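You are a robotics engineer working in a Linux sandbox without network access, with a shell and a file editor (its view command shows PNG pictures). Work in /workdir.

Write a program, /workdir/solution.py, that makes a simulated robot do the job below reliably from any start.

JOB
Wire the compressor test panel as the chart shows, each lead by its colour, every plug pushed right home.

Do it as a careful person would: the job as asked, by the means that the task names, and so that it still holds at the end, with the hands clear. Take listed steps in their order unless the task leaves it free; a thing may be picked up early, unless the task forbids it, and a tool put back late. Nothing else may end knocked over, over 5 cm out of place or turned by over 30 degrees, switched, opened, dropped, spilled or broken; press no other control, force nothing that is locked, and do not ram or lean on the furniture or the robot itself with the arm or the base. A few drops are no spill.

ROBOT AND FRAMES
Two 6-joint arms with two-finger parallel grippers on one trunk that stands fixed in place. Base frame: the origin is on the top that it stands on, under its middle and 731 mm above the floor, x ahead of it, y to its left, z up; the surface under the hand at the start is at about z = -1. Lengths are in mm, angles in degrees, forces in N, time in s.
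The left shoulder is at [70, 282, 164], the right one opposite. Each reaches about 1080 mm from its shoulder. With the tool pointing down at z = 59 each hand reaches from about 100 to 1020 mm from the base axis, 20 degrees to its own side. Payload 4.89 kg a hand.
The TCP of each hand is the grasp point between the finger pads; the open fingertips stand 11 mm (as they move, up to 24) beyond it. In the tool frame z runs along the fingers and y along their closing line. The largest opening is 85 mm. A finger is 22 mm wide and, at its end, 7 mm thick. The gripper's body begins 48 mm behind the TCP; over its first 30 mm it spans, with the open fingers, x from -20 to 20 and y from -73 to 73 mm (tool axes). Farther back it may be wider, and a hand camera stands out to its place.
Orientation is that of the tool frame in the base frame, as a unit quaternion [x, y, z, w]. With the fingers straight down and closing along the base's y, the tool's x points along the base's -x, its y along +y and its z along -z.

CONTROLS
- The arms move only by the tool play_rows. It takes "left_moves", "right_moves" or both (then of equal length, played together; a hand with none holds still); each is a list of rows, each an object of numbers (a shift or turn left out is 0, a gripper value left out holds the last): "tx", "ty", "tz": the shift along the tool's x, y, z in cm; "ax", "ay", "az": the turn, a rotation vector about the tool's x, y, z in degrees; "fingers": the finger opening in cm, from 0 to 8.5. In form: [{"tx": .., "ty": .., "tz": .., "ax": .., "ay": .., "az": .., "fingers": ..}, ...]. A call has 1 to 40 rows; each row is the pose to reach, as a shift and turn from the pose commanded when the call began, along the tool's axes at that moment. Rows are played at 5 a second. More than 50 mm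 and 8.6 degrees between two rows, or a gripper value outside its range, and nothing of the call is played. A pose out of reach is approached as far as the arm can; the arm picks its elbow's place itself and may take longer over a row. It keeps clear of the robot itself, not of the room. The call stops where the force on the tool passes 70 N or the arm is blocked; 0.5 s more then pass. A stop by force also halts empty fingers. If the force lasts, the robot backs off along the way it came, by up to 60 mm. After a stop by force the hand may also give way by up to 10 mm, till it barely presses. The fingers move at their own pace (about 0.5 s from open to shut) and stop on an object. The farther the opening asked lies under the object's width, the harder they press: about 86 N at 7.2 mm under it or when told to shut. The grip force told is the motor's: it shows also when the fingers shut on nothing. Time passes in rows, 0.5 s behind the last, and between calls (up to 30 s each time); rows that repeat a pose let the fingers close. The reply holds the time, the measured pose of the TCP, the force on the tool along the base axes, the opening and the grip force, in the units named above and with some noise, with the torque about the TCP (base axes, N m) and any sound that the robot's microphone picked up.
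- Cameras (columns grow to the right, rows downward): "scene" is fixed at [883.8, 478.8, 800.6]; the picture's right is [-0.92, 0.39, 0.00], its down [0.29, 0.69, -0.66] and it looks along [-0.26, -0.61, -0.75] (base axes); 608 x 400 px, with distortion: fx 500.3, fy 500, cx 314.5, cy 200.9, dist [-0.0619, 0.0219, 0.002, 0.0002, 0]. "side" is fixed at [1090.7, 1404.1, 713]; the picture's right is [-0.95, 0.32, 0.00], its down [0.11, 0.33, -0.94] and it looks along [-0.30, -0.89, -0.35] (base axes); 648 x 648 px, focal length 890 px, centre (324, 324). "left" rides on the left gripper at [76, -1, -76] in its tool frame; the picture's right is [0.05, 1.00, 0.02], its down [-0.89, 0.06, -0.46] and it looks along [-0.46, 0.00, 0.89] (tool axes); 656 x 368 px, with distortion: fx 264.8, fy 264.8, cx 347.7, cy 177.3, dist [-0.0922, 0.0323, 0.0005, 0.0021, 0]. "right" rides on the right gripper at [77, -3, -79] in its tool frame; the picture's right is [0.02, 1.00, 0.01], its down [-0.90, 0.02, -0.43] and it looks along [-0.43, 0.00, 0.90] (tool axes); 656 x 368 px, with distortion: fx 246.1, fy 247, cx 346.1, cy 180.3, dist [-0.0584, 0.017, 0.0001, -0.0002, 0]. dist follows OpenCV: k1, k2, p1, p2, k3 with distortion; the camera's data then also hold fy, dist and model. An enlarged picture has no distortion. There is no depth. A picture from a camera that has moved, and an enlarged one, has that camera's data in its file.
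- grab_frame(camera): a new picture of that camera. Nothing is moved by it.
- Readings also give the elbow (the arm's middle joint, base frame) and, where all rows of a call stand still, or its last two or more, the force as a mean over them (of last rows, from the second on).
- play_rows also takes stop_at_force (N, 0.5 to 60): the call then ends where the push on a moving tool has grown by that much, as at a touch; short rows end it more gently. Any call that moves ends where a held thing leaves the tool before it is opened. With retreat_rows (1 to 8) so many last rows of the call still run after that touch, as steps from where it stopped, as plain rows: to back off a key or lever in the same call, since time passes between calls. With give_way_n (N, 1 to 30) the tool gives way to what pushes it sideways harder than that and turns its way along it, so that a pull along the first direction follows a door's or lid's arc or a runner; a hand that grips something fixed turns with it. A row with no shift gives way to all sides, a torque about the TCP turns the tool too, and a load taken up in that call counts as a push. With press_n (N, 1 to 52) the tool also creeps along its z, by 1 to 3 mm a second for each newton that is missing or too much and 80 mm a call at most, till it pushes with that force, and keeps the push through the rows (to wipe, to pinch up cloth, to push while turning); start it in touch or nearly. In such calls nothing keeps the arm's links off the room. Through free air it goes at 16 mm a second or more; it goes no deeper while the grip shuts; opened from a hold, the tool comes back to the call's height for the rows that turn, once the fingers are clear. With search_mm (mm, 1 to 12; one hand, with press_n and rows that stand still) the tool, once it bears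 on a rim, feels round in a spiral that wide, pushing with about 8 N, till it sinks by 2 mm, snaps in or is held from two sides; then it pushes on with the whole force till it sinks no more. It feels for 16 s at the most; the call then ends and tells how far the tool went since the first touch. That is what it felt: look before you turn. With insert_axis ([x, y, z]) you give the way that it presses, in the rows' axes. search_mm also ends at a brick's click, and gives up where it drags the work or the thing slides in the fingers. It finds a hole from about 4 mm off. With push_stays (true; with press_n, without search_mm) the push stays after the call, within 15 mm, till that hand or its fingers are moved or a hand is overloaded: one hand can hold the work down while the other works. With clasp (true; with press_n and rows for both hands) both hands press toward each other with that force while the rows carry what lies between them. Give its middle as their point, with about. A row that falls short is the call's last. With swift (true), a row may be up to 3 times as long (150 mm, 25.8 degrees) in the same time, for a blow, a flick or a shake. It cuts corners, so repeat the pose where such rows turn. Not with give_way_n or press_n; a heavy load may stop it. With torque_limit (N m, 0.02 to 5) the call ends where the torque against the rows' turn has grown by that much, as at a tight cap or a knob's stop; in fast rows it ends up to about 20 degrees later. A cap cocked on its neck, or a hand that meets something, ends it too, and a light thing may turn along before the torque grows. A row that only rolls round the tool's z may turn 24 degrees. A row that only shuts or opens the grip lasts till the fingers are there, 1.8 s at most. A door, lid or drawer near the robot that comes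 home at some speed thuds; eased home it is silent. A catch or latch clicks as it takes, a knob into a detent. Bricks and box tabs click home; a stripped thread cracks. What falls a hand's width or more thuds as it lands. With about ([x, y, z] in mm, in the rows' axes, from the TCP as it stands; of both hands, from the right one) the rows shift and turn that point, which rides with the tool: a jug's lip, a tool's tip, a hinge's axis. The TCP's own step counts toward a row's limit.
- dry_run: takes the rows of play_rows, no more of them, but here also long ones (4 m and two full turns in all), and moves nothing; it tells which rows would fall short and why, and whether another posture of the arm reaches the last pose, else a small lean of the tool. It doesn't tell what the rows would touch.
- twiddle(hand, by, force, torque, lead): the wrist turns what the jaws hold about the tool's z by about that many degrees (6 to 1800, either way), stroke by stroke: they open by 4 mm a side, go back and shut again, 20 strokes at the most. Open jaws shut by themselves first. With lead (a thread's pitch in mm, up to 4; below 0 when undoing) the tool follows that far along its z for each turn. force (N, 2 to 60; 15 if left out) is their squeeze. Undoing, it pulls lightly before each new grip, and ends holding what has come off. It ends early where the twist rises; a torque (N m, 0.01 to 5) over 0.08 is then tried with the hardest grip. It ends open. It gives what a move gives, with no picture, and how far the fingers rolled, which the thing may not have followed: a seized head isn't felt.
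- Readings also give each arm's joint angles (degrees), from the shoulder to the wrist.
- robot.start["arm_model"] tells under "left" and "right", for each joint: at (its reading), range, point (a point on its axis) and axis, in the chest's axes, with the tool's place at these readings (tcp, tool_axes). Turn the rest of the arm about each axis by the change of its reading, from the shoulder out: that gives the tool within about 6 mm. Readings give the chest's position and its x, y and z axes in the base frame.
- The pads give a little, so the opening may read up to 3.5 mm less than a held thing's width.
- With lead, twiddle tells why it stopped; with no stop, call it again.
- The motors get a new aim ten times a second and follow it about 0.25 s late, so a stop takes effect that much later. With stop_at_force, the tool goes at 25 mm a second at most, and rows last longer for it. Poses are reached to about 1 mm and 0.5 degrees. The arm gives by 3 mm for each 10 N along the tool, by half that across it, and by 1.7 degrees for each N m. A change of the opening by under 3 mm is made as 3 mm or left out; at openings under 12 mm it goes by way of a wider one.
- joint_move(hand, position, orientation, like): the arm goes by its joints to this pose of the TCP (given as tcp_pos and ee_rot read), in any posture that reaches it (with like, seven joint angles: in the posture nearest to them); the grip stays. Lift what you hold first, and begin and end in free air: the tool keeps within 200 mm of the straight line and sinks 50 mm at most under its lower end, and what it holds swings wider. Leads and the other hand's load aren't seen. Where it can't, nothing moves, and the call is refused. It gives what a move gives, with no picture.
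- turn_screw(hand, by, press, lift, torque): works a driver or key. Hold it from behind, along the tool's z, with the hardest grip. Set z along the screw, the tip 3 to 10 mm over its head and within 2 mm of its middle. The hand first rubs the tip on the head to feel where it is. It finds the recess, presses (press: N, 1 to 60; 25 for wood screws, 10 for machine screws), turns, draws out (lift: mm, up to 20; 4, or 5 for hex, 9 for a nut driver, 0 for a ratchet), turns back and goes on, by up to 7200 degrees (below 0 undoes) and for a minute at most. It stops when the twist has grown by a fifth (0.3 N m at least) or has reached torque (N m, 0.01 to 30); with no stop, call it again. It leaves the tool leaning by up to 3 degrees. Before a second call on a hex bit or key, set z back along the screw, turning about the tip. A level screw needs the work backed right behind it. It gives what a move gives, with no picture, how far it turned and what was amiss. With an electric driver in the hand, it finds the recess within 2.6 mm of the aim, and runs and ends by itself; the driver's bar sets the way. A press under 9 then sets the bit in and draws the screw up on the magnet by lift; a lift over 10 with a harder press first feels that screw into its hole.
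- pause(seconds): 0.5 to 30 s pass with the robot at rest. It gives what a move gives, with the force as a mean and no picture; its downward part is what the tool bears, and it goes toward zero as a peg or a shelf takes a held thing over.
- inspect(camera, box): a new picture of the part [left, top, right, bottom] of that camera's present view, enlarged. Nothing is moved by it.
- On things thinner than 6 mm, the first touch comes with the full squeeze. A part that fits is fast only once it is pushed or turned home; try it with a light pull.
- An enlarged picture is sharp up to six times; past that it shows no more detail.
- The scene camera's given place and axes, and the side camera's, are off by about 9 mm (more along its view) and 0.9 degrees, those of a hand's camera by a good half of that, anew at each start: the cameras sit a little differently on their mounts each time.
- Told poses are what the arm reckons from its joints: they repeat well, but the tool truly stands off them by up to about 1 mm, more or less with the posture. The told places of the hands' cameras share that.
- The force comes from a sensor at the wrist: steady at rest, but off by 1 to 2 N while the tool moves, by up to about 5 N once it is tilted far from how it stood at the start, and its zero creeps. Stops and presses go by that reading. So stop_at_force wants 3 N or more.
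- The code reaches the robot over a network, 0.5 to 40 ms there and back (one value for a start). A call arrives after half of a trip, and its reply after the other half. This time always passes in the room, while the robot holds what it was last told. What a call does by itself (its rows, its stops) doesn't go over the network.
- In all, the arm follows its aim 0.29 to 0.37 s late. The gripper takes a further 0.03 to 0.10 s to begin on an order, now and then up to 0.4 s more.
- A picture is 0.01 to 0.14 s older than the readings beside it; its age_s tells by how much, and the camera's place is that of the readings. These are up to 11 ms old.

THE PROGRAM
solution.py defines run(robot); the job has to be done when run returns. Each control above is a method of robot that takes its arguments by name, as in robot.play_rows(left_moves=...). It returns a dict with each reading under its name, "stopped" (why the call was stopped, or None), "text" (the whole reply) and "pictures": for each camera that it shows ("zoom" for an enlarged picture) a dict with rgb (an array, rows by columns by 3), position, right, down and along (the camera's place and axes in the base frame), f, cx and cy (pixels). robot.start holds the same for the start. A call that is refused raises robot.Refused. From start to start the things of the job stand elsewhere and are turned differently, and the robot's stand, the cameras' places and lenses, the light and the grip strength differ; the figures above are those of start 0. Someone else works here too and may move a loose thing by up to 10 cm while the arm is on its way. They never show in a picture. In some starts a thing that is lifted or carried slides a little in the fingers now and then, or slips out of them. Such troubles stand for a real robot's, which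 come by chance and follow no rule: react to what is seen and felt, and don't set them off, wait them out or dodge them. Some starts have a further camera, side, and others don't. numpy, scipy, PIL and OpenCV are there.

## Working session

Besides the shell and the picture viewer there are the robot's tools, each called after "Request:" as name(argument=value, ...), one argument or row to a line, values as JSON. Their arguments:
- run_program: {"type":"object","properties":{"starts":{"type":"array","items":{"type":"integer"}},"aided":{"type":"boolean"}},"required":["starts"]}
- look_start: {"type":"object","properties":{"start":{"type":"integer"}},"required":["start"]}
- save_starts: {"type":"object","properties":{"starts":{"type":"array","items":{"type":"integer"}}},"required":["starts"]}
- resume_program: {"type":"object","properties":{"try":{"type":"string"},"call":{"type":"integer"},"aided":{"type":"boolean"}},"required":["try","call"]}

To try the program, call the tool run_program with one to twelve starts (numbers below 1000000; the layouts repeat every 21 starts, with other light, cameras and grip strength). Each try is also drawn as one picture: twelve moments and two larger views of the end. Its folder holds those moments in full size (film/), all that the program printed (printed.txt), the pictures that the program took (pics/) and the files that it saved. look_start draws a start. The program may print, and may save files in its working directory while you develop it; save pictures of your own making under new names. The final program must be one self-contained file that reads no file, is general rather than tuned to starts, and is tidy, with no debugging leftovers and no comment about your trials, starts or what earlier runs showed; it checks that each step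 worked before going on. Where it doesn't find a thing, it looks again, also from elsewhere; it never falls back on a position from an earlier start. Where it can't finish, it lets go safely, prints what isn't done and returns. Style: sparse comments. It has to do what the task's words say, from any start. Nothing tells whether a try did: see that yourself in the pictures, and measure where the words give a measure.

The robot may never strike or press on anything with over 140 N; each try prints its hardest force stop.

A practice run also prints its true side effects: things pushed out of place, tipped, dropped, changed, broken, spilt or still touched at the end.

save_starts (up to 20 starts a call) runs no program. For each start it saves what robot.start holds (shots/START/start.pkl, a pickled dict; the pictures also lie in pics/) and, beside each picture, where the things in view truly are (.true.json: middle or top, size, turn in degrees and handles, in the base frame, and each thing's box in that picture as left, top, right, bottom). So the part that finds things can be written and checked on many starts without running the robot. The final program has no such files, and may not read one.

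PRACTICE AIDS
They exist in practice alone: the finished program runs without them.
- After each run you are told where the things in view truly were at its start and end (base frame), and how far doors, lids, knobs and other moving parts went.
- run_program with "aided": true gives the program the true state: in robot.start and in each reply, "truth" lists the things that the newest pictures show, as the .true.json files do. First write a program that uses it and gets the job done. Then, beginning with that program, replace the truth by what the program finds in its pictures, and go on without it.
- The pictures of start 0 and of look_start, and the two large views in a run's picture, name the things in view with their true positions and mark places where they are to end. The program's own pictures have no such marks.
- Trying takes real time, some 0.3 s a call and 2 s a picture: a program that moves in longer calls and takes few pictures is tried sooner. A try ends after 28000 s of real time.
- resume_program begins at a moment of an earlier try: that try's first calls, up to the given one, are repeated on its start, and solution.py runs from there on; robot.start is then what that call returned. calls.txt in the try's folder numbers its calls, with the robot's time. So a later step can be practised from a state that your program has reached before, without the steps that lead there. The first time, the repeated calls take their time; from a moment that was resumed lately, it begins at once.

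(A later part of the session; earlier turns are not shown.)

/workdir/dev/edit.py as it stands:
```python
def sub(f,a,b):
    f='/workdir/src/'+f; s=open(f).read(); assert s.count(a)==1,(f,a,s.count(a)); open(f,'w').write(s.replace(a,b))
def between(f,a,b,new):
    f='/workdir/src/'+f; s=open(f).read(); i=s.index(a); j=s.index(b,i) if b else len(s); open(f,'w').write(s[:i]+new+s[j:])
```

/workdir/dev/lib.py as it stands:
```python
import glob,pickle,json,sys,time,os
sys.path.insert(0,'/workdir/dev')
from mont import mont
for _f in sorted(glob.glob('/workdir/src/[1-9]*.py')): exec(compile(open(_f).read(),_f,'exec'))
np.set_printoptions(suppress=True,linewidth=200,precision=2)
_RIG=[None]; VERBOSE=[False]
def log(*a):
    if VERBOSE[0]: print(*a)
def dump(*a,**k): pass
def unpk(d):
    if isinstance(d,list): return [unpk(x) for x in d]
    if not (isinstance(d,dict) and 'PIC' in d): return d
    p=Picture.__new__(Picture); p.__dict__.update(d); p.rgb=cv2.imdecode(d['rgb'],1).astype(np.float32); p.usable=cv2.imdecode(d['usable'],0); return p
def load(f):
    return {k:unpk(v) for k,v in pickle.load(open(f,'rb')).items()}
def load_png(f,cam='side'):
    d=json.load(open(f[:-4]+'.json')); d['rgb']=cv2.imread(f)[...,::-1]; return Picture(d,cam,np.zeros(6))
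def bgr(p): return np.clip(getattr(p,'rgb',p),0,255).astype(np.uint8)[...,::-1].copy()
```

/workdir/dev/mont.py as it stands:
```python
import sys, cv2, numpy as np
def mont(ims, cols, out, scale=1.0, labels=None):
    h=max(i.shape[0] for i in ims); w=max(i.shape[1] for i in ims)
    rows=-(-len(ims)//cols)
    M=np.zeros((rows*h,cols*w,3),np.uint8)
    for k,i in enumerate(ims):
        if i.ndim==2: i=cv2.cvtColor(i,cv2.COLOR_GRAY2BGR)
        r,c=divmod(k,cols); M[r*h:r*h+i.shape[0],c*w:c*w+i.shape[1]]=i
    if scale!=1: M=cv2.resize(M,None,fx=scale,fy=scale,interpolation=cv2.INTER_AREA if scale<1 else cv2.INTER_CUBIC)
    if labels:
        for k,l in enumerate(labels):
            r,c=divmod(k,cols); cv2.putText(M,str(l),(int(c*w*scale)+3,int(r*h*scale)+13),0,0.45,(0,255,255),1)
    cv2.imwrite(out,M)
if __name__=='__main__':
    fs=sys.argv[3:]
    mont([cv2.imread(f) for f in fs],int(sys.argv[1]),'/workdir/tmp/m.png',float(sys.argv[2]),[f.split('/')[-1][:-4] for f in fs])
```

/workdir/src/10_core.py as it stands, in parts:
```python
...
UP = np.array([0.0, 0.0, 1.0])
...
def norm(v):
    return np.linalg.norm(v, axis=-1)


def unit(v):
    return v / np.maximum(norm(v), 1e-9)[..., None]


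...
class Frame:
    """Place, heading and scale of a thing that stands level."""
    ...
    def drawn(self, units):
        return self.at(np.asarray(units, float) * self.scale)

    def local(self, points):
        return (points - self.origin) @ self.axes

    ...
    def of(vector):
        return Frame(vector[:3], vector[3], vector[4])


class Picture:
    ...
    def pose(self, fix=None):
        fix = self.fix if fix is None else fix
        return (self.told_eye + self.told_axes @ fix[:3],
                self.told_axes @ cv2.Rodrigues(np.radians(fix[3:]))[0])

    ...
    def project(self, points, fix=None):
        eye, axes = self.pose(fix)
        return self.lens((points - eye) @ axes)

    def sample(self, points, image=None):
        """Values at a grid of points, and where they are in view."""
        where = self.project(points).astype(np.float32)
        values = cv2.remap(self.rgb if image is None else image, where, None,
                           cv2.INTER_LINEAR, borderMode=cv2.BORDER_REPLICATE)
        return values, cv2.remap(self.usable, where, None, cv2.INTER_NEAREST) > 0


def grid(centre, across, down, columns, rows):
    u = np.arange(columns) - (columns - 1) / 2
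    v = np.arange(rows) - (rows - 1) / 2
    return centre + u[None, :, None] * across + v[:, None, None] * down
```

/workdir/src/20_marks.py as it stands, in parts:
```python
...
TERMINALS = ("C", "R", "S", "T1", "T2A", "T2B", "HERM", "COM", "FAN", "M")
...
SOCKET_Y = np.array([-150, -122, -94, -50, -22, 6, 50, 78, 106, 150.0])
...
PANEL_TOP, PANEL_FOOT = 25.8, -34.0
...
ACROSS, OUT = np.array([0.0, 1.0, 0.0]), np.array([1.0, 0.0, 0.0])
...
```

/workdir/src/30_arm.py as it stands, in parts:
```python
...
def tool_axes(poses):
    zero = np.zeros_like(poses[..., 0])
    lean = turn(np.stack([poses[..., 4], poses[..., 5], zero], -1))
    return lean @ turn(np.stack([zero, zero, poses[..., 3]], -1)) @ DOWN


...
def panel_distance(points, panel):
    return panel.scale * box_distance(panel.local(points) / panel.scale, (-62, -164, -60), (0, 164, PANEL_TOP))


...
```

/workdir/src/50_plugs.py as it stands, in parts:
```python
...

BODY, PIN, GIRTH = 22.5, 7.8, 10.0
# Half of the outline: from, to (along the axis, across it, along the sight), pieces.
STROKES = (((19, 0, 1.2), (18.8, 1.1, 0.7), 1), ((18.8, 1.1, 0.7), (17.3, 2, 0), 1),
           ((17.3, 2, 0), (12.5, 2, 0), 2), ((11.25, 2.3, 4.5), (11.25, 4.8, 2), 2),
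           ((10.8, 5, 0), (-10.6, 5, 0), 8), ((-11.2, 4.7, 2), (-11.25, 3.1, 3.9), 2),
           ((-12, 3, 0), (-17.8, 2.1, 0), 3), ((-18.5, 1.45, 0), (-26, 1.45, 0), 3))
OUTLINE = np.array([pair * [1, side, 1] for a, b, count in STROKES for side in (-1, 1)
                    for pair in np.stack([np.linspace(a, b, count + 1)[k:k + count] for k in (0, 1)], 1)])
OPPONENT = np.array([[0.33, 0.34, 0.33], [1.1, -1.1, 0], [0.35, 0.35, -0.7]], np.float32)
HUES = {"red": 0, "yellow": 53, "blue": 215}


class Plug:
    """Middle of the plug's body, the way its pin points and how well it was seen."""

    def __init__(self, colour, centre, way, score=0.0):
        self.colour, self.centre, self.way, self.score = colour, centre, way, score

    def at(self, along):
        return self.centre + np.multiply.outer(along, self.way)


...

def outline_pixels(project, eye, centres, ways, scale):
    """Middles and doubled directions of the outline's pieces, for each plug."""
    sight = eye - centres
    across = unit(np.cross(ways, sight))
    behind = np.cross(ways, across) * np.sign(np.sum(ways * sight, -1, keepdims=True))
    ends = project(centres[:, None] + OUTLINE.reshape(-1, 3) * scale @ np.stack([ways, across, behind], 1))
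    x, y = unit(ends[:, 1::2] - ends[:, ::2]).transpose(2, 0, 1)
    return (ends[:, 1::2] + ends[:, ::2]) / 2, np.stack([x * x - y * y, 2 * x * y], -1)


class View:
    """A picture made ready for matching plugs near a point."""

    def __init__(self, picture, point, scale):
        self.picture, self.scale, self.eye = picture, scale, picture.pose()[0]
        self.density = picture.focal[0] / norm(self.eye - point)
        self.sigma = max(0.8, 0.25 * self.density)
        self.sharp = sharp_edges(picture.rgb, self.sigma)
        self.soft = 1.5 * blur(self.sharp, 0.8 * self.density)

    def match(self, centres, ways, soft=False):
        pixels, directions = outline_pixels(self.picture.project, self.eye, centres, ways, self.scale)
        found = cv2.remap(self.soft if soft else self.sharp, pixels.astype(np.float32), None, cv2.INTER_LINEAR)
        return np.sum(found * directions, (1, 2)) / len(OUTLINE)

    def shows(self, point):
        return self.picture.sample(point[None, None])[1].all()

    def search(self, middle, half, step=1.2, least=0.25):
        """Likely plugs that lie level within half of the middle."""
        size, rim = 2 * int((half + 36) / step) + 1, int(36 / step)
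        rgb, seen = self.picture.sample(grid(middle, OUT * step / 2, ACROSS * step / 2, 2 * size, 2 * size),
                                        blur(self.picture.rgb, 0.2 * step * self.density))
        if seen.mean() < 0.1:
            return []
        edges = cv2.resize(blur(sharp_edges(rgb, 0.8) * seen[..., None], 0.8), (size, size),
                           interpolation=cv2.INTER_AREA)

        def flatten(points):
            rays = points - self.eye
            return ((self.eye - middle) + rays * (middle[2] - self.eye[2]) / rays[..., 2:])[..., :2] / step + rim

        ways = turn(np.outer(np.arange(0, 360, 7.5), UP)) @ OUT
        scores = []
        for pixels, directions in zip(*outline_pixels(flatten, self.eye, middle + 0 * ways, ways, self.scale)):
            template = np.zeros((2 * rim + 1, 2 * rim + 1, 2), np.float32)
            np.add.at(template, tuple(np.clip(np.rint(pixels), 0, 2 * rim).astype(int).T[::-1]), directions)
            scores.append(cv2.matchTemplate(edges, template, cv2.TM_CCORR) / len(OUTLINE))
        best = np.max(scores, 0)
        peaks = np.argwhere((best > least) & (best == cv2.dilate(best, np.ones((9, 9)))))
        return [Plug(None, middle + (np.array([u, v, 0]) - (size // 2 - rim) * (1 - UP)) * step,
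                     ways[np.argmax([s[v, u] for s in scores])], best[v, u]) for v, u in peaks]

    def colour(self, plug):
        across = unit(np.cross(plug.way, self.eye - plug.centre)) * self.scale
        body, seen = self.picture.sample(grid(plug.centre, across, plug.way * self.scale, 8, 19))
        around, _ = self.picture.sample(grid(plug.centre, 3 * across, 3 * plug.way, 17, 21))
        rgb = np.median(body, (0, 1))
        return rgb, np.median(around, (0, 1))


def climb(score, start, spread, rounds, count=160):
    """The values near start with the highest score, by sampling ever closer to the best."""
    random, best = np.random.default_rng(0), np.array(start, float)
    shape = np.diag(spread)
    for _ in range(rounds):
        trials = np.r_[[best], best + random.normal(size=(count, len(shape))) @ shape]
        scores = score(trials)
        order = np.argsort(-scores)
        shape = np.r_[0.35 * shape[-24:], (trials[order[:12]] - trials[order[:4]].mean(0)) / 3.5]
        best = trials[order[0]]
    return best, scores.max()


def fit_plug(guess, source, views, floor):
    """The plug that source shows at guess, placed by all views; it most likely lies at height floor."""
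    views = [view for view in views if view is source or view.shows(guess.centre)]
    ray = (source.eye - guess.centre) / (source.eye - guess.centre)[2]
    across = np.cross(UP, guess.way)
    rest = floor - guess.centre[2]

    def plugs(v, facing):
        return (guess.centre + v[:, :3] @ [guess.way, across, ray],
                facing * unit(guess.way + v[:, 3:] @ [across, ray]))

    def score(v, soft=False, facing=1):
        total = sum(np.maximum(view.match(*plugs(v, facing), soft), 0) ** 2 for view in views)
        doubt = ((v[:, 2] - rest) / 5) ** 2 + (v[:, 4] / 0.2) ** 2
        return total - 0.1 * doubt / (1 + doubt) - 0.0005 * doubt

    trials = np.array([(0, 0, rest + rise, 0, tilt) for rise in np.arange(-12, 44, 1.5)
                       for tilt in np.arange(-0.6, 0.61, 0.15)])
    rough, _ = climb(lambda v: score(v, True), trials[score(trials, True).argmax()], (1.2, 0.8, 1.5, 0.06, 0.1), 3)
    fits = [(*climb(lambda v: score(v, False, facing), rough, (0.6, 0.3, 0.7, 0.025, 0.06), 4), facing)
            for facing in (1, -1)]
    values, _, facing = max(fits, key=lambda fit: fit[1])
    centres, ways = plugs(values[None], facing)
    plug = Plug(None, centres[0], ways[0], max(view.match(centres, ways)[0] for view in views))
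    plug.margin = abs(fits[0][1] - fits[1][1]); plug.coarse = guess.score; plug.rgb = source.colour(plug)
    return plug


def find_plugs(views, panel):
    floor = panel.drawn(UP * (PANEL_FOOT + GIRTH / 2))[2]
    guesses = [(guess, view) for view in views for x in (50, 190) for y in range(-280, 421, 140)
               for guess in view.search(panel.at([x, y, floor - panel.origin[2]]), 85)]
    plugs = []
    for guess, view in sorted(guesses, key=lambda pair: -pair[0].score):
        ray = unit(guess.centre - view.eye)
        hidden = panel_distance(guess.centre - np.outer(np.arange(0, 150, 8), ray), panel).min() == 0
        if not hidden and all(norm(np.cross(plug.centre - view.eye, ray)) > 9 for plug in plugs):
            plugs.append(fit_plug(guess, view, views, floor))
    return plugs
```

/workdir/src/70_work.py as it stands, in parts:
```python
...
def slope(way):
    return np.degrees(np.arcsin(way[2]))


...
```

View /workdir/tmp/m.png

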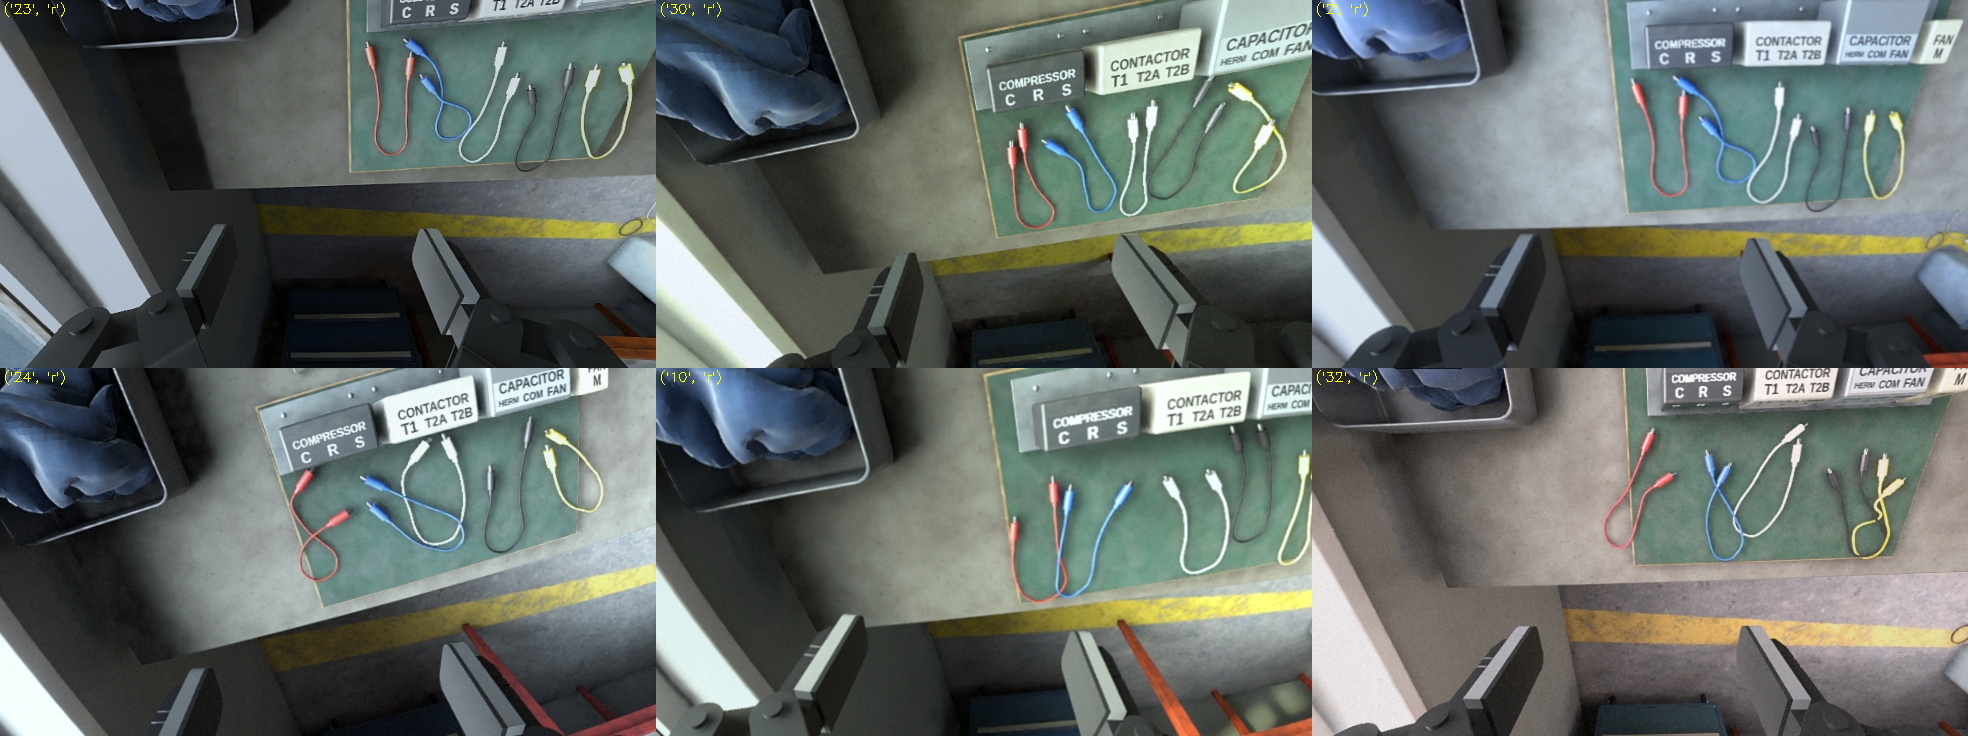

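```bash
cd /workdir/dev && python - <<'E'
from edit import *
sub('50_plugs.py','HUES = {"red": 0, "yellow": 53, "blue": 215}','''PARTS = np.array([k for k, count in enumerate(np.repeat([s[2] for s in STROKES], 2)) for _ in range(count)])
HUES = {"red": (0.93, 0.37, 0.3), "yellow": (0.0, 1.0, 0.17), "blue": (-0.45, -0.9, 0.22)}''')
between('50_plugs.py','    def match(self','    def shows','''    def pieces(self, centres, ways, soft=False):
        pixels, directions = outline_pixels(self.picture.project, self.eye, centres, ways, self.scale)
        found = cv2.remap(self.soft if soft else self.sharp, pixels.astype(np.float32), None, cv2.INTER_LINEAR)
        return np.einsum("nki,nki->nk", found, directions)

    def match(self, centres, ways, soft=False):
        return self.pieces(centres, ways, soft).mean(1)

    def likeness(self, plug):
        """High only where all parts of the outline show."""
        parts = np.bincount(PARTS, self.pieces(plug.centre[None], plug.way[None])[0]) / np.bincount(PARTS)
        return np.sqrt(np.clip(parts, 0, 0.8))[PARTS].mean() ** 2 / 0.8

''')
between('50_plugs.py','    def colour(self','def climb','''    def tint(self, plug):
        """Strength of each hue, brightness, and how far the plug differs from what is round it."""
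        across = unit(np.cross(plug.way, self.eye - plug.centre)) * self.scale
        body, around = (np.log(self.picture.sample(points)[0] + 30) @ OPPONENT.T for points in
                        (grid(plug.centre, across, plug.way * self.scale, 9, 19),
                         grid(plug.centre, 3 * across, 3 * plug.way, 17, 21)))
        hues = np.median(np.sort(body[..., 1:] @ np.array(list(HUES.values())).T[:2], 1)[:, -2], 0)
        body, around = np.median(body, (0, 1)), np.median(around, (0, 1))
        return np.r_[hues, body[0] - 0.5 * around[0], norm((body - around) * [0.15, 1, 1])]


def name_colour(plug, views):
    """Give the plug its colour and score from the views that show it."""
    likeness = np.array([view.likeness(plug) for view in views])
    *hues, brightness, contrast = np.average([view.tint(plug) for view in views], 0, likeness ** 4 + 1e-9)
    hue = list(HUES)[np.argmax(hues)]
    plug.colour = hue if max(hues) > HUES[hue][2] else "white" if brightness > 2.8 else "black"
    plug.score = (0.75 * likeness.max() + 0.25 * likeness.mean()) * min(0.5 + 5 * contrast, 1)
    plug.info = (hues, brightness, contrast, likeness)  #D
    return plug


''')
between('50_plugs.py','    plug = Plug(None, centres[0], ways[0], max','def find_plugs','''    return name_colour(Plug(None, centres[0], ways[0]), views)


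''')
between('50_plugs.py','def find_plugs',None,'''def overlap(a, b):
    along = np.linspace(-13, 13, 7)
    return norm(a.at(along)[:, None] - b.at(1.5 * along)).min() < 8


def find_plugs(views, panel, known):
    """Loose plugs in front of the panel, best seen first, leaving out the known ones."""
    floor = panel.drawn(UP * (PANEL_FOOT + GIRTH / 2))[2]
    guesses = [(guess, view) for view in views for x in (50, 190) for y in range(-280, 421, 140)
               for guess in view.search(panel.at([x, y, floor - panel.origin[2]]), 80)]
    for guess, view in guesses:
        guess.score *= min(0.5 + 5 * view.tint(guess)[-1], 1)
    plugs = []
    for guess, view in sorted(guesses, key=lambda pair: -pair[0].score):
        ray = unit(guess.centre - view.eye)
        hidden = panel_distance(guess.centre - np.outer(np.arange(0, 150, 8), ray), panel).min() == 0
        if not hidden and len(plugs) < 30 and all(norm(np.cross(plug.centre - view.eye, ray)) > 4 + 14 * plug.score
                                                  for plug in plugs + known):
            plugs.append(fit_plug(guess, view, views, floor))
    kept = []
    for plug in sorted(plugs, key=lambda plug: -plug.score):
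        if plug.score > 0.36 and not any(overlap(plug, other) for other in kept + known):
            kept.append(plug)
    return kept
''')
E
cat > t_det.py <<'E'
from lib import *
from multiprocessing import Pool
cv2.setNumThreads(1)
def truths(views):
    out=[]
    for v in views:
        for t in (v.truth['things'] if isinstance(v.truth,dict) else v.truth or []):
            if 'plug' in t['name'] and not any(norm(p.centre-t['centre'])<3 for p in out):
                a=np.radians(t.get('yaw',0)+90); p=Plug(t['name'].split()[0],np.array(t['centre']),np.array([np.cos(a),np.sin(a),0]),0.8); p.tilt=t.get('tilt'); out.append(p)
    return out
def one(f):
    d=load(f); P=Frame.of(d['panel']); t=time.time()
    vs=[View(v,P.at([80,0,-34])+ACROSS*(v.told_eye[1]-P.origin[1]),P.scale) for v in d['views']]
    T=truths(d['views']); K=[q for q in T if P.local(q.centre)[0]<25 and abs(P.local(q.centre)[2])<5]; T=[q for q in T if q not in K]
    ps=find_plugs(vs,P,K); out=[f.split('/')[-2][4:]+f.split('/')[-1][:4],'%.1fs'%(time.time()-t)]; good=[]; fp=[]
    for p in ps:
        q=min(T+K,key=lambda q:norm(q.centre-p.centre)); e=p.at(0.7)-q.centre
        if norm(e)<5 and q.colour==p.colour and abs(unit(p.way[:2])@q.way[:2])>0.97: good.append((round(float(p.score),2),p.colour))
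        else: fp.append('%s%.2f@%d,%d,%d(e%d)'%(p.colour[:3],p.score,*P.local(p.centre),norm(e)))
    return ' '.join(map(str,out+sorted(good)[:2]+['FP']+fp[:3]+['MISS']+[(q.colour,P.local(q.centre).round()) for q in T if min([99]+[norm(q.centre-p.centre) for p in ps])>5]))
if __name__=='__main__':
    fs=[f for a in sys.argv[2:] for f in sorted(glob.glob(f'/workdir/runs/{a}*survey.pkl'))][::int(sys.argv[1])]
    for r in Pool(2).imap(one,fs): print(r)
E
OMP_NUM_THREADS=1 OPENBLAS_NUM_THREADS=1 python t_det.py 2 '012_start*/d0[0-4]'
```

```text
start0d002 5.0s (0.67, 'black') (0.69, 'black') FP yel0.42@126,128,-36(e90) blu0.38@64,-181,-34(e16) MISS
start0d012 5.1s (0.56, 'black') (0.7, 'black') FP blu0.69@53,-154,-29(e0) red0.56@91,-145,-26(e0) red0.51@163,-124,-46(e77) MISS
start0d020 5.2s (0.61, 'black') (0.67, 'red') FP yel0.66@60,111,-33(e1) red0.48@159,-100,0(e90) yel0.43@129,123,-17(e68) MISS
start0d030 5.2s (0.5, 'black') (0.66, 'white') FP bla0.61@55,71,-29(e5) yel0.54@156,-34,-47(e75) red0.49@161,-112,-17(e83) MISS ('black', array([ 54.,  70., -35.])) ('red', array([  84., -140.,  -31.]))
start0d036 5.3s (0.51, 'black') (0.54, 'black') FP red0.46@166,-124,-34(e85) yel0.43@124,20,-34(e39) red0.38@89,-132,-35(e10) MISS ('red', array([  83., -140.,  -31.]))
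start0d044 5.2s (0.45, 'white') (0.55, 'black') FP blu0.66@59,36,-29(e0) blu0.49@17,80,-22(e8) whi0.41@58,89,-33(e2) MISS ('black', array([ 55., 104., -36.])) ('blue', array([ 15.,  81., -31.]))
start13d002 5.4s (0.61, 'black') (0.7, 'black') FP blu0.44@133,-64,-41(e74) red0.41@131,-160,-32(e71) bla0.41@128,22,-38(e58) MISS
start13d010 5.3s (0.54, 'black') (0.67, 'black') FP red0.54@122,-37,-23(e73) red0.48@142,-39,-41(e90) bla0.47@146,-50,-32(e89) MISS
start13d018 5.4s (0.59, 'black') (0.77, 'blue') FP bla0.50@89,65,-24(e7) red0.42@148,-50,-32(e91) blu0.42@137,-100,-34(e84) MISS ('black', array([ 88.,  64., -32.]))
start13d024 5.4s (0.44, 'black') (0.59, 'black') FP blu0.46@136,-100,-34(e83) yel0.44@142,134,-42(e54) blu0.44@137,-63,-51(e81) MISS
start13d034 5.4s (0.46, 'black') (0.56, 'black') FP blu0.44@136,-101,-35(e83) bla0.41@150,-50,-32(e93) red0.38@112,-39,-12(e67) MISS
start13d044 5.5s (0.65, 'red') (0.71, 'blue') FP whi0.77@33,2,-32(e1) bla0.44@138,-51,-28(e83) red0.43@109,-131,-36(e66) MISS
start3d002 5.1s (0.54, 'black') (0.61, 'black') FP red0.42@90,-223,-36(e57) blu0.41@69,-79,-51(e32) whi0.40@171,439,-35(e277) MISS
start3d012 5.2s (0.55, 'black') (0.59, 'blue') FP red0.44@92,-108,-11(e24) blu0.42@159,18,-36(e84) red0.41@56,-52,-28(e37) MISS
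start3d020 5.1s (0.52, 'black') (0.57, 'blue') FP whi0.40@174,439,-36(e277) blu0.38@94,-52,-23(e56) MISS
start3d030 5.2s (0.58, 'black') (0.69, 'yellow') FP red0.68@71,114,-32(e1) red0.48@105,76,-23(e16) blu0.44@95,73,-37(e2) MISS
start3d038 5.5s (0.42, 'black') (0.75, 'red') FP red0.67@66,107,-1(e30) yel0.55@138,-24,-36(e95) red0.52@87,78,-36(e10) MISS ('black', array([ 95.,  72., -35.])) ('white', array([  8., -96., -17.]))
start3d044 5.6s (0.45, 'black') (0.75, 'red') FP red0.55@75,-113,-18(e61) yel0.51@104,49,-51(e29) yel0.50@105,-75,-25(e66) MISS ('black', array([ 94.,  72., -35.])) ('white', array([  8., -96., -17.]))
```

```bash
cd /workdir/dev && python - <<'E'
from edit import *
between('50_plugs.py','    def tint(self','def climb','''    def tint(self, plug):
        """Strip by strip across the body: its hues, its brightness, and how it differs from the ground."""
        across = unit(np.cross(plug.way, self.eye - plug.centre)) * self.scale
        body, ground = (np.log(self.picture.sample(points)[0] + 30) @ OPPONENT.T for points in
                        (grid(plug.centre, across, plug.way * self.scale, 9, 19),
                         grid(plug.centre, 3 * across, 3 * plug.way, 17, 21)))
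        body, ground = np.median(body, 0), np.median(ground, (0, 1))
        return np.c_[body[:, 1:] @ np.array(list(HUES.values())).T[:2], body[:, 0] - 0.5 * ground[0] - 2.8,
                     norm((body - ground) * [0.12, 1, 1])]


def name_colour(tint):
    """The colour of a plug with this tint, and the share of its width that has it."""
    hues, brightness, contrast = tint[:, :3], tint[:, 3], tint[:, 4]
    strength = np.sort(hues, 0)[-2]
    colour = list(HUES)[strength.argmax()]
    bright = np.clip(0.5 + 6 * brightness, 0, 1)
    if strength.max() > HUES[colour][2]:
        return colour, np.clip(hues[:, strength.argmax()] / HUES[colour][2] * 2 - 1, bright, 1).mean()
    if np.median(brightness) > 0:
        return "white", bright.mean()
    return "black", np.clip(contrast / 0.07 - 0.3, 0, 1).mean()


def judge(plug, views):
    """The plug with its colour and score, from the views that show it."""
    likeness = np.array([view.likeness(plug) for view in views])
    colour, filled = name_colour(np.average([view.tint(plug) for view in views], 0, likeness ** 4 + 1e-9))
    score = (0.75 * likeness.max() + 0.25 * likeness.mean()) * min(0.3 + 0.8 * filled, 1)
    return Plug(colour, plug.centre, plug.way, score)


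''')
sub('50_plugs.py','return name_colour(Plug(None, centres[0], ways[0]), views)','return judge(Plug(None, centres[0], ways[0]), views)')
sub('50_plugs.py','guess.score *= min(0.5 + 5 * view.tint(guess)[-1], 1)','guess.score *= 0.6 + name_colour(view.tint(guess))[1]')
E
OMP_NUM_THREADS=1 OPENBLAS_NUM_THREADS=1 python t_det.py 2 '012_start*/d0[0-4]' | cut -c1-200
```

```text
start0d002 5.1s (0.67, 'black') (0.69, 'black') FP yel0.40@126,128,-36(e90) MISS
start0d012 5.1s (0.56, 'black') (0.7, 'black') FP blu0.69@53,-154,-29(e0) red0.56@91,-145,-26(e0) bla0.40@117,121,-24(e82) MISS
start0d020 5.2s (0.61, 'black') (0.67, 'red') FP yel0.50@60,111,-33(e1) bla0.48@60,123,-48(e18) red0.40@159,-100,0(e90) MISS
start0d030 5.3s (0.5, 'black') (0.66, 'white') FP bla0.61@55,71,-29(e5) blu0.44@159,-28,-53(e77) red0.40@161,-112,-17(e83) MISS ('black', array([ 54.,  70., -35.])) ('red', array([  84., -140.,  -31.]
start0d036 5.3s (0.51, 'black') (0.54, 'black') FP bla0.45@141,-45,-35(e60) bla0.40@80,-120,-34(e19) red0.38@89,-132,-35(e10) MISS ('red', array([  83., -140.,  -31.]))
start0d044 5.4s (0.45, 'white') (0.55, 'black') FP blu0.66@59,36,-29(e0) blu0.49@17,80,-22(e8) whi0.41@58,89,-33(e2) MISS ('black', array([ 55., 104., -36.])) ('blue', array([ 15.,  81., -31.]))
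start13d002 5.2s (0.61, 'black') (0.7, 'black') FP bla0.44@130,22,-38(e59) bla0.41@86,-14,-40(e45) bla0.40@174,-44,-32(e117) MISS
start13d010 5.5s (0.54, 'black') (0.67, 'black') FP bla0.48@142,-39,-41(e90) bla0.44@127,21,-39(e58) bla0.44@130,-40,-10(e81) MISS
start13d018 5.2s (0.59, 'black') (0.75, 'white') FP bla0.50@89,65,-24(e7) bla0.42@148,-50,-32(e91) bla0.38@-9,-224,-32(e63) MISS ('black', array([ 88.,  64., -32.]))
start13d024 5.2s (0.44, 'black') (0.59, 'black') FP bla0.45@138,-46,-25(e84) bla0.38@-8,-224,-33(e63) MISS
start13d034 5.3s (0.46, 'black') (0.56, 'black') FP bla0.37@108,55,-46(e27) bla0.37@-9,-224,-32(e64) MISS
start13d044 5.3s (0.65, 'red') (0.71, 'blue') FP whi0.71@33,2,-32(e1) bla0.47@138,-51,-28(e83) bla0.44@113,-89,-18(e59) MISS
start3d002 5.1s (0.54, 'black') (0.61, 'black') FP whi0.42@171,439,-35(e277) blu0.36@161,17,-36(e87) MISS
start3d012 5.3s (0.55, 'black') (0.59, 'blue') FP MISS
start3d020 5.3s (0.52, 'black') (0.57, 'blue') FP whi0.44@174,439,-36(e277) MISS
start3d030 5.3s (0.58, 'black') (0.69, 'yellow') FP red0.68@71,114,-32(e1) whi0.44@172,437,-36(e276) red0.37@92,98,-36(e26) MISS
start3d038 5.6s (0.42, 'black') (0.75, 'red') FP red0.60@66,106,-8(e23) red0.52@87,78,-36(e10) red0.48@116,27,-29(e50) MISS ('black', array([ 95.,  72., -35.])) ('white', array([  8., -96., -17.]))
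start3d044 5.7s (0.45, 'black') (0.75, 'red') FP bla0.51@104,49,-52(e29) yel0.46@105,-75,-25(e66) bla0.43@136,-6,-35(e90) MISS ('black', array([ 94.,  72., -35.])) ('white', array([  8., -96., -17.]))
```

```bash
cd /workdir/dev && cat >> ../src/50_plugs.py <<'E'


def seated_plug(views, panel, socket):
    """What the views show of a plug in this socket, and the gap between its body and the face."""
    def plugs(v):
        ways = unit(np.c_[-np.ones(len(v)), v[:, 3:]])
        noses = v[:, :3] + ACROSS * SOCKET_Y[socket] * panel.scale
        return panel.at(noses - ways * BODY * panel.scale / 2), ways @ panel.axes.T

    def score(v):
        total = sum(np.maximum(view.match(*plugs(v)), 0) ** 2 for view in views)
        return total - 0.01 * np.sum((v[:, 1:] / (0.7, 0.4, 0.06, 0.06)) ** 2, 1) - 0.002 * np.abs(v[:, 0])

    trials = np.array([(gap, y, 0, 0, 0) for gap in np.arange(-1, 10, 0.4) for y in (-0.7, 0, 0.7)])
    views = [view for view in views if view.shows(plugs(trials)[0][0])] or views
    values, _ = climb(score, trials[score(trials).argmax()], (0.7, 0.4, 0.3, 0.03, 0.03), 4)
    centres, ways = plugs(values[None])
    return judge(Plug(None, centres[0], ways[0]), views), values[0]


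def held_plug(view, pose, held):
    """The plug between the fingers, in the tool's frame, as the hand's own camera sees it."""
    axes = tool_axes(pose)
    sight = unit((view.eye - pose[:3]) @ axes - held.centre)
    normal = np.cross(held.way, ACROSS)

    def plugs(v):
        return (held.centre + v[:, :3] @ [np.cross(ACROSS, sight), ACROSS, sight],
                unit(held.way + v[:, 3:] @ [ACROSS, normal]))

    def score(v, soft=False):
        centres, ways = plugs(v)
        doubt = np.sum((v / (8, 1.5, 4, 0.06, 0.5)) ** 2, 1)
        return view.match(pose[:3] + centres @ axes.T, ways @ axes.T, soft) - 0.02 * doubt

    trials = np.array([(x, y, 0, 0, tilt) for x in np.arange(-12, 12.1, 0.75) for y in (-0.7, 0, 0.7)
                       for tilt in np.arange(-0.6, 0.61, 0.1)])
    values, _ = climb(score, trials[score(trials, True).argmax()], (0.6, 0.4, 1.5, 0.02, 0.06), 7)
    centres, ways = plugs(values[None])
    seen = Plug(None, pose[:3] + axes @ centres[0], axes @ ways[0])
    return Plug(held.colour, centres[0] * [1, 0, 1], unit(ways[0] * [1, 0, 1]), view.likeness(seen))
E
cat > t_held.py <<'E'
from lib import *
from t_det import truths
def draw(im,view,p,col=(0,255,0)):
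    px,_=outline_pixels(view.picture.project,view.eye,p.centre[None],p.way[None],view.scale)
    for q in px[0]: cv2.circle(im,tuple(int(round(x)) for x in q),1,col,-1)
if __name__=='__main__':
  ims=[];lab=[]
  for f in [f for a in sys.argv[1:] for f in sorted(glob.glob(f'/workdir/runs/{a}*held.pkl')+glob.glob(f'/workdir/runs/{a}*gripped.pkl'))]:
    d=load(f); s=d['panel'][4]; pose=d['measured'][d['hand']]; h=Plug(d['held']['colour'],d['held']['centre'],d['held']['way']); A=tool_axes(pose)
    v=View(d['views'][0],pose[:3]+A@h.centre,s); p=held_plug(v,pose,h)
    T=truths(d['views']); q=min(T,key=lambda q:norm(q.centre-pose[:3]-A@h.centre))
    print(f[-16:-4],h.colour[:3],'%.2f'%p.score,'tip',(p.at(19*s)-h.at(19*s))[::2].round(1),'c',(p.centre-h.centre)[::2].round(1),'tilt %.0f'%(slope(p.way)-slope(h.way)),'| true',(((q.centre-pose[:3])@A-h.at(0.5))[::2]).round(1),round(q.tilt-90-slope(A@h.way)))
    im=bgr(d['views'][0]); draw(im,v,Plug(None,pose[:3]+A@p.centre,A@p.way)); ims.append(im[:,204:404]); lab.append(f[-16:-4])
  mont(ims,10,'/workdir/tmp/m.png',0.95,lab)
E
python t_held.py '012_start0/d0[0-2]' '012_start13/d0[034]' '012_start3/d00'; python - <<'E'
from lib import *
for f in ('012_start13/d044','012_start3/d044','012_start0/d054'):
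    d=load(glob.glob(f'/workdir/runs/{f}*')[0]); P=Frame.of(d['panel'])
    vs=[View(v,P.at([80,0,-34])+ACROSS*(v.told_eye[1]-P.origin[1]),P.scale) for v in d['views']]
    print([(TERMINALS[k],p.colour[:3],round(float(p.score),2),round(float(g),1)) for k in range(10) for p,g in [seated_plug(vs,P,k)]])
E
```

```text
d004_gripped red 0.24 tip [1.  4.5] c [1.1 2.6] tilt 5 | true [ 0.4 -0. ] 0
t0/d005_held red 0.63 tip [-1.2  0.6] c [-1.2  0.3] tilt 1 | true [0.3 0.2] 0
d009_gripped whi 0.35 tip [ -6.2 -14.8] c [-5.4 -5. ] tilt -25 | true [ 1.8 -0.8] 0
t0/d010_held whi 0.53 tip [-0.7  1.3] c [-0.5  0.2] tilt 3 | true [ 1.1 -0.6] 0
d014_gripped blu 0.06 tip [-2.9  8. ] c [-1.1 -0.8] tilt 23 | true [0.4 0. ] 0
t0/d015_held blu 0.52 tip [1.5 0.2] c [1.5 0.5] tilt -1 | true [ 3.8 -1.5] 4
d022_gripped yel 0.45 tip [ 0.4 -4.2] c [ 0.5 -1.9] tilt -6 | true [-0.6  0. ] 0
t0/d023_held yel 0.56 tip [ 0.4 -3.3] c [ 0.4 -3. ] tilt -1 | true [-0.2 -0.2] 0
d027_gripped yel 0.49 tip [-0.9 -1.1] c [-0.9 -0.9] tilt -0 | true [ 0.4 -1. ] -2
t0/d028_held yel 0.51 tip [-3.1  3.1] c [-2.9  0. ] tilt 8 | true [-0.4 -0.8] -3
d007_gripped red 0.53 tip [ 0.9 -3.9] c [ 1.  -2.5] tilt -4 | true [0.4 0. ] 0
13/d008_held red 0.57 tip [ 0.7 -2. ] c [ 0.7 -2.4] tilt 1 | true [ 0.5 -0. ] 0
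d031_gripped yel 0.54 tip [-0.2 -3.1] c [ 0.  -0.1] tilt -8 | true [-0.6  0. ] -3
13/d032_held yel 0.58 tip [ 0.3 -0.9] c [ 0.3 -2.1] tilt 3 | true [-0.1  0.2] -3
d036_gripped bla 0.49 tip [ -4.2 -13.4] c [-4.7 -3.9] tilt -26 | true [1.6 0.4] 0
13/d037_held bla 0.67 tip [0.  0.7] c [0.2 0. ] tilt 2 | true [1.1 0.1] 0
d041_gripped bla 0.41 tip [  1.3 -10.8] c [1.2 0.3] tilt -30 | true [-1.7 -0.5] 0
13/d042_held bla 0.55 tip [-1.9 -2.6] c [-2.4 -0.5] tilt -6 | true [-1.6  0.1] 0
d004_gripped red 0.04 tip [0.5 2.5] c [0.6 1.6] tilt 2 | true [-3.  -0.4] 0
t3/d005_held red 0.58 tip [-2.5 -1.3] c [-2.4 -2. ] tilt 2 | true [-2.8 -0.5] 0
d009_gripped red 0.37 tip [-4.7  9.2] c [-3.7  2.3] tilt 17 | true [-0.4  0. ] -24
[('C', 'bla', 0.62, -0.1), ('R', 'bla', 0.02, -0.0), ('S', 'yel', 0.6, 0.3), ('T1', 'red', 0.55, 1.2), ('T2A', 'red', 0.64, -0.5), ('T2B', 'bla', 0.02, -0.0), ('HERM', 'yel', 0.64, 0.4), ('COM', 'bla', 0.0, -0.0), ('FAN', 'bla', 0.01, 0.0), ('M', 'whi', 0.53, 0.6)]
[('C', 'bla', 0.03, -0.1), ('R', 'red', 0.7, -0.4), ('S', 'yel', 0.64, 3.9), ('T1', 'bla', 0.01, -0.0), ('T2A', 'bla', 0.0, -0.0), ('T2B', 'blu', 0.73, 3.9), ('HERM', 'bla', 0.0, 0.4), ('COM', 'blu', 0.72, 4.4), ('FAN', 'bla', 0.07, 3.1), ('M', 'bla', 0.04, 2.7)]
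[('C', 'bla', 0.01, -0.0), ('R', 'red', 0.69, 2.4), ('S', 'yel', 0.64, -0.5), ('T1', 'bla', 0.0, -0.0), ('T2A', 'bla', 0.0, -0.0), ('T2B', 'bla', 0.0, -0.0), ('HERM', 'yel', 0.69, 4.6), ('COM', 'blu', 0.11, 10.8), ('FAN', 'bla', 0.01, -0.0), ('M', 'whi', 0.64, 5.7)]
```

View /workdir/tmp/m.png

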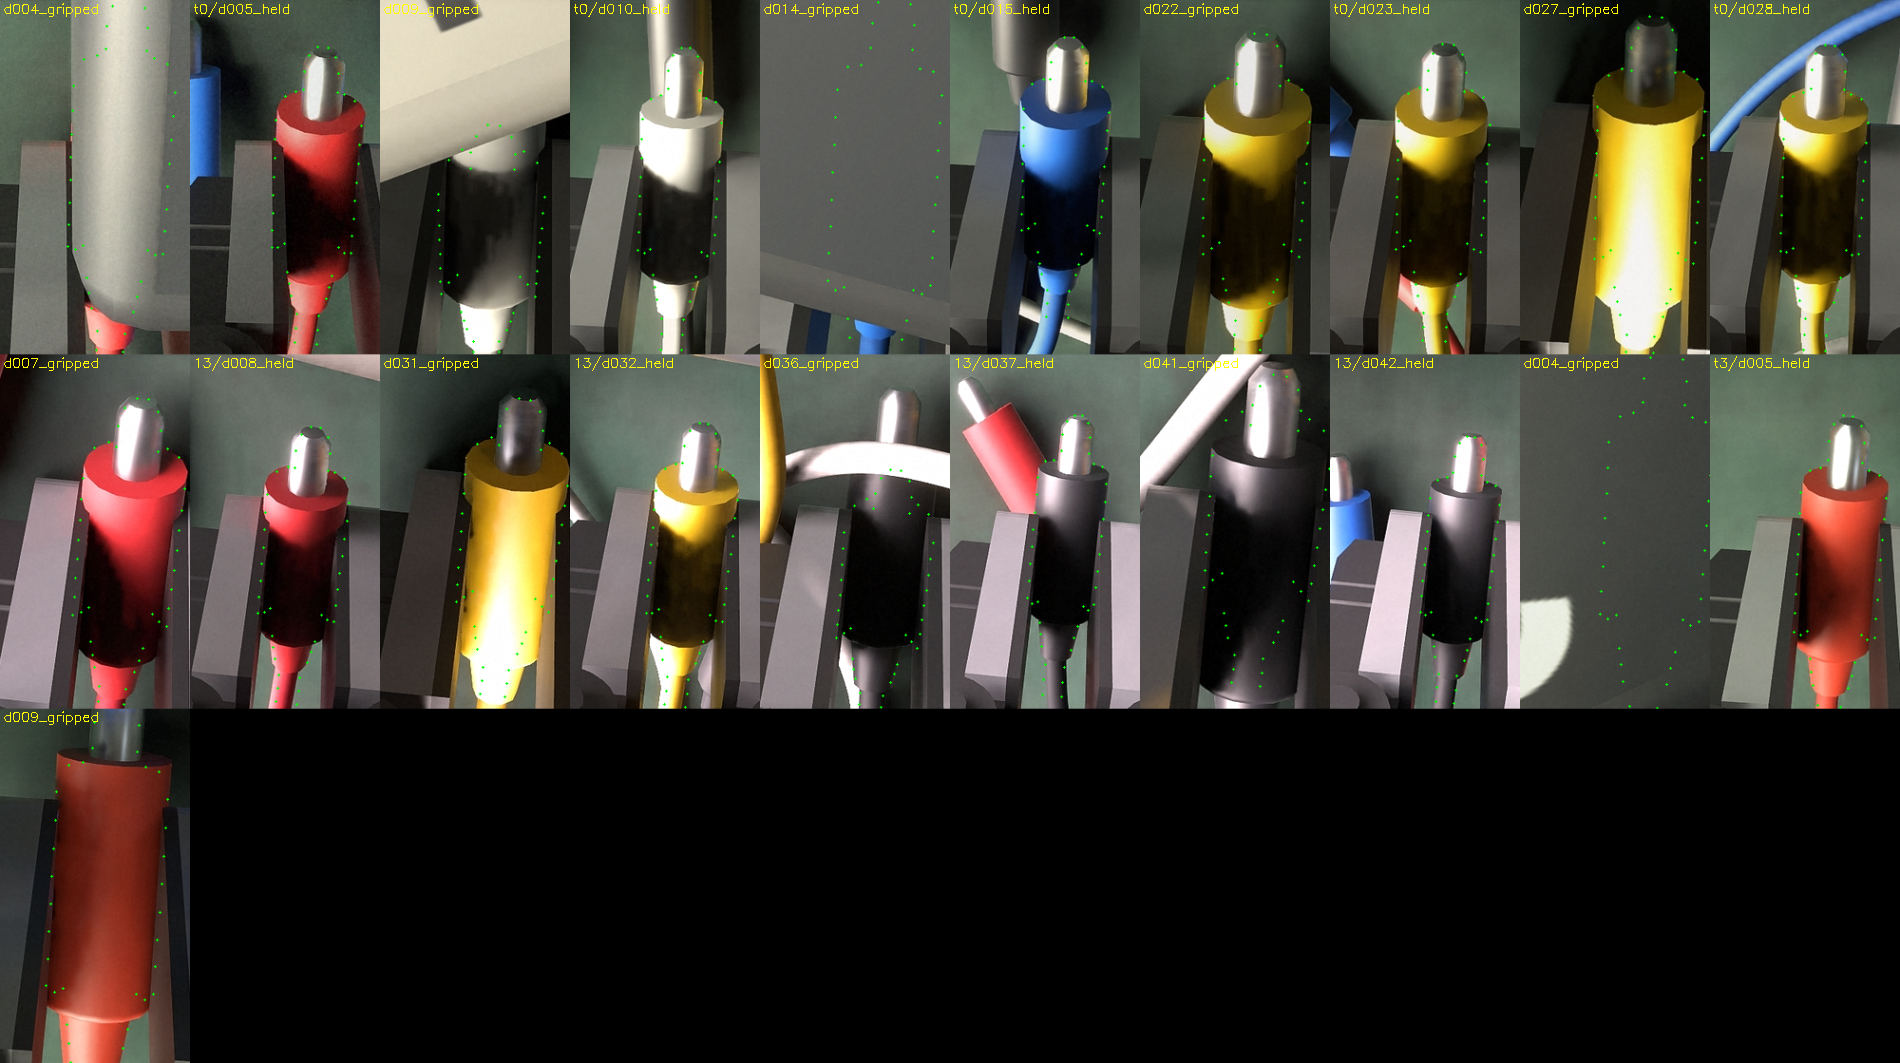

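```bash
cd /workdir/dev && python - <<'E'
from edit import *
between('50_plugs.py','BODY, PIN, GIRTH','class Plug','''BODY, PIN, GIRTH, CORD = 22.5, 7.8, 10.0, 2.9
OPPONENT = np.array([[0.33, 0.34, 0.33], [1.1, -1.1, 0], [0.35, 0.35, -0.7]], np.float32)
HUES = {"red": (0.93, 0.37, 0.3), "yellow": (0.0, 1.0, 0.17), "blue": (-0.45, -0.9, 0.22)}


class Outline:
    """Mirrored strokes, as points along the plug's axis, across it and away from the eye."""

    def __init__(self, *strokes):
        strokes = [np.multiply(stroke, (1, side, 1)) for stroke in strokes for side in (-1, 1)]
        self.ends = np.concatenate([np.repeat(stroke, 2, 0)[1:-1] for stroke in strokes])
        self.parts = np.repeat(range(len(strokes)), [len(stroke) - 1 for stroke in strokes])

    def seen(self, project, eye, centres, ways, scale):
        """Middles and doubled directions of the pieces in a picture, for each plug."""
        sight = eye - centres
        across = unit(np.cross(ways, sight))
        behind = np.cross(ways, across) * np.sign(np.sum(ways * sight, -1, keepdims=True))
        ends = project(centres[:, None] + self.ends * scale @ np.stack([ways, across, behind], 1))
        x, y = unit(ends[:, 1::2] - ends[:, ::2]).transpose(2, 0, 1)
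        return (ends[:, 1::2] + ends[:, ::2]) / 2, np.stack([x * x - y * y, 2 * x * y], -1)


def arc(along, radius, angles):
    return [(along, radius * np.cos(a), radius * np.sin(a)) for a in np.radians(angles)]


def flank(start, end, pieces):
    return np.linspace((*start, 0), (*end, 0), pieces + 1)


PLUG_ENDS = (arc(19, 1.25, (90, 35)) + [(17.3, 2, 0)], flank((17.3, 2), (12.5, 2), 2), arc(11.25, 5, (62, 45, 22)),
             arc(-11.25, 4.8, (-20, -38, -50)), flank((-12, 3), (-17.8, 2.1), 3))
LYING = Outline(*PLUG_ENDS, flank((10.8, 5), (-10.6, 5), 8), flank((-18.5, CORD / 2), (-26, CORD / 2), 3))
HELD = Outline(*PLUG_ENDS, flank((11.25, 5), (7.5, 5), 2), arc(11.25, 5, (-20, -40, -58, -75, -90)),
               arc(11.25, 2, (-30, -90)))


''')
between('50_plugs.py','def outline_pixels','class View','')
sub('50_plugs.py','def __init__(self, picture, point, scale):\n        self.picture, self.scale, self.eye = picture, scale, picture.pose()[0]','def __init__(self, picture, point, scale, outline=LYING):\n        self.picture, self.scale, self.outline = picture, scale, outline\n        self.eye = picture.pose()[0]')
sub('50_plugs.py','outline_pixels(self.picture.project','self.outline.seen(self.picture.project')
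sub('50_plugs.py','outline_pixels(flatten','LYING.seen(flatten')
sub('50_plugs.py','/ len(OUTLINE))','/ len(pixels))')
between('50_plugs.py','        parts = np.bincount','    def shows','''        parts = self.outline.parts
        found = np.bincount(parts, self.pieces(plug.centre[None], plug.way[None])[0]) / np.bincount(parts)
        return np.sqrt(np.clip(found, 0, 0.8))[parts].mean() ** 2 / 0.8

''')
E
sed -i 's/outline_pixels(/view.outline.seen(/; s/A@h.centre,s)/A@h.centre,s,HELD)/; s/+glob.glob(f.\/workdir\/runs\/{a}\*gripped.pkl.)//' t_held.py; python t_held.py '012_start0/d0' '012_start13/d0[0-4]' '012_start3/d0'
```

```text
t0/d005_held red 0.69 tip [ 0.5 -2.7] c [ 0.5 -3. ] tilt 1 | true [0.3 0.2] 0
t0/d010_held whi 0.71 tip [ 1.1 -2.5] c [ 1.  -1.6] tilt -2 | true [ 1.1 -0.6] 0
t0/d015_held blu 0.59 tip [ 1.8 -1.9] c [ 1.8 -1.7] tilt -0 | true [ 3.8 -1.5] 4
t0/d023_held yel 0.72 tip [ 0.5 -3.4] c [ 0.5 -3.4] tilt -0 | true [-0.2 -0.2] 0
t0/d028_held yel 0.70 tip [ 0.2 -2.8] c [ 0.2 -3.9] tilt 3 | true [-0.4 -0.8] -3
t0/d042_held whi 0.34 tip [-0.4 -1.4] c [-0.4 -1. ] tilt -1 | true [-0.3 -0.1] 0
t0/d047_held whi 0.70 tip [ 0.7 -5.5] c [ 0.5 -4. ] tilt -4 | true [ 0.8 -2.3] 3
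t0/d052_held whi 0.71 tip [-1.5  3.2] c [ 0.9 -4.4] tilt 20 | true [ 0.7 -2. ] -20
13/d008_held red 0.71 tip [ 0.9 -2.6] c [ 0.9 -3.1] tilt 1 | true [ 0.5 -0. ] 0
13/d016_held whi 0.66 tip [ 2.2 -3.6] c [ 2.2 -3.7] tilt 1 | true [ 0.9 -0.5] 0
13/d027_held yel 0.82 tip [ 0.6 -3.2] c [ 0.7 -3.2] tilt 0 | true [ 0.3 -0.2] 0
13/d032_held yel 0.75 tip [ 1.  -2.1] c [ 1.1 -3.7] tilt 4 | true [-0.1  0.2] -3
13/d037_held bla 0.76 tip [ 1.6 -2.5] c [ 1.5 -2.4] tilt -0 | true [1.1 0.1] 0
13/d042_held bla 0.72 tip [-0.9 -3. ] c [-0.9 -2.8] tilt -1 | true [-1.6  0.1] 0
t3/d005_held red 0.70 tip [-2.2 -2.5] c [-2.2 -2.5] tilt 0 | true [-2.8 -0.5] 0
t3/d010_held red 0.78 tip [-1.6  8.8] c [ 0.4 -0.7] tilt 23 | true [0.4 0.7] -24
t3/d018_held whi 0.70 tip [ 0.9 -2.4] c [ 0.9 -2.5] tilt 0 | true [-0.2 -0.8] 0
t3/d023_held blu 0.74 tip [ 1. -3.] c [ 1.  -3.2] tilt 0 | true [ 0.6 -1.2] 0
t3/d028_held blu 0.76 tip [ 0.  -1.4] c [ 0.  -1.6] tilt 1 | true [-0.6  0. ] 0
t3/d036_held yel 0.61 tip [0.8 0.1] c [0.8 0.5] tilt -1 | true [0.7 0.7] 0
```

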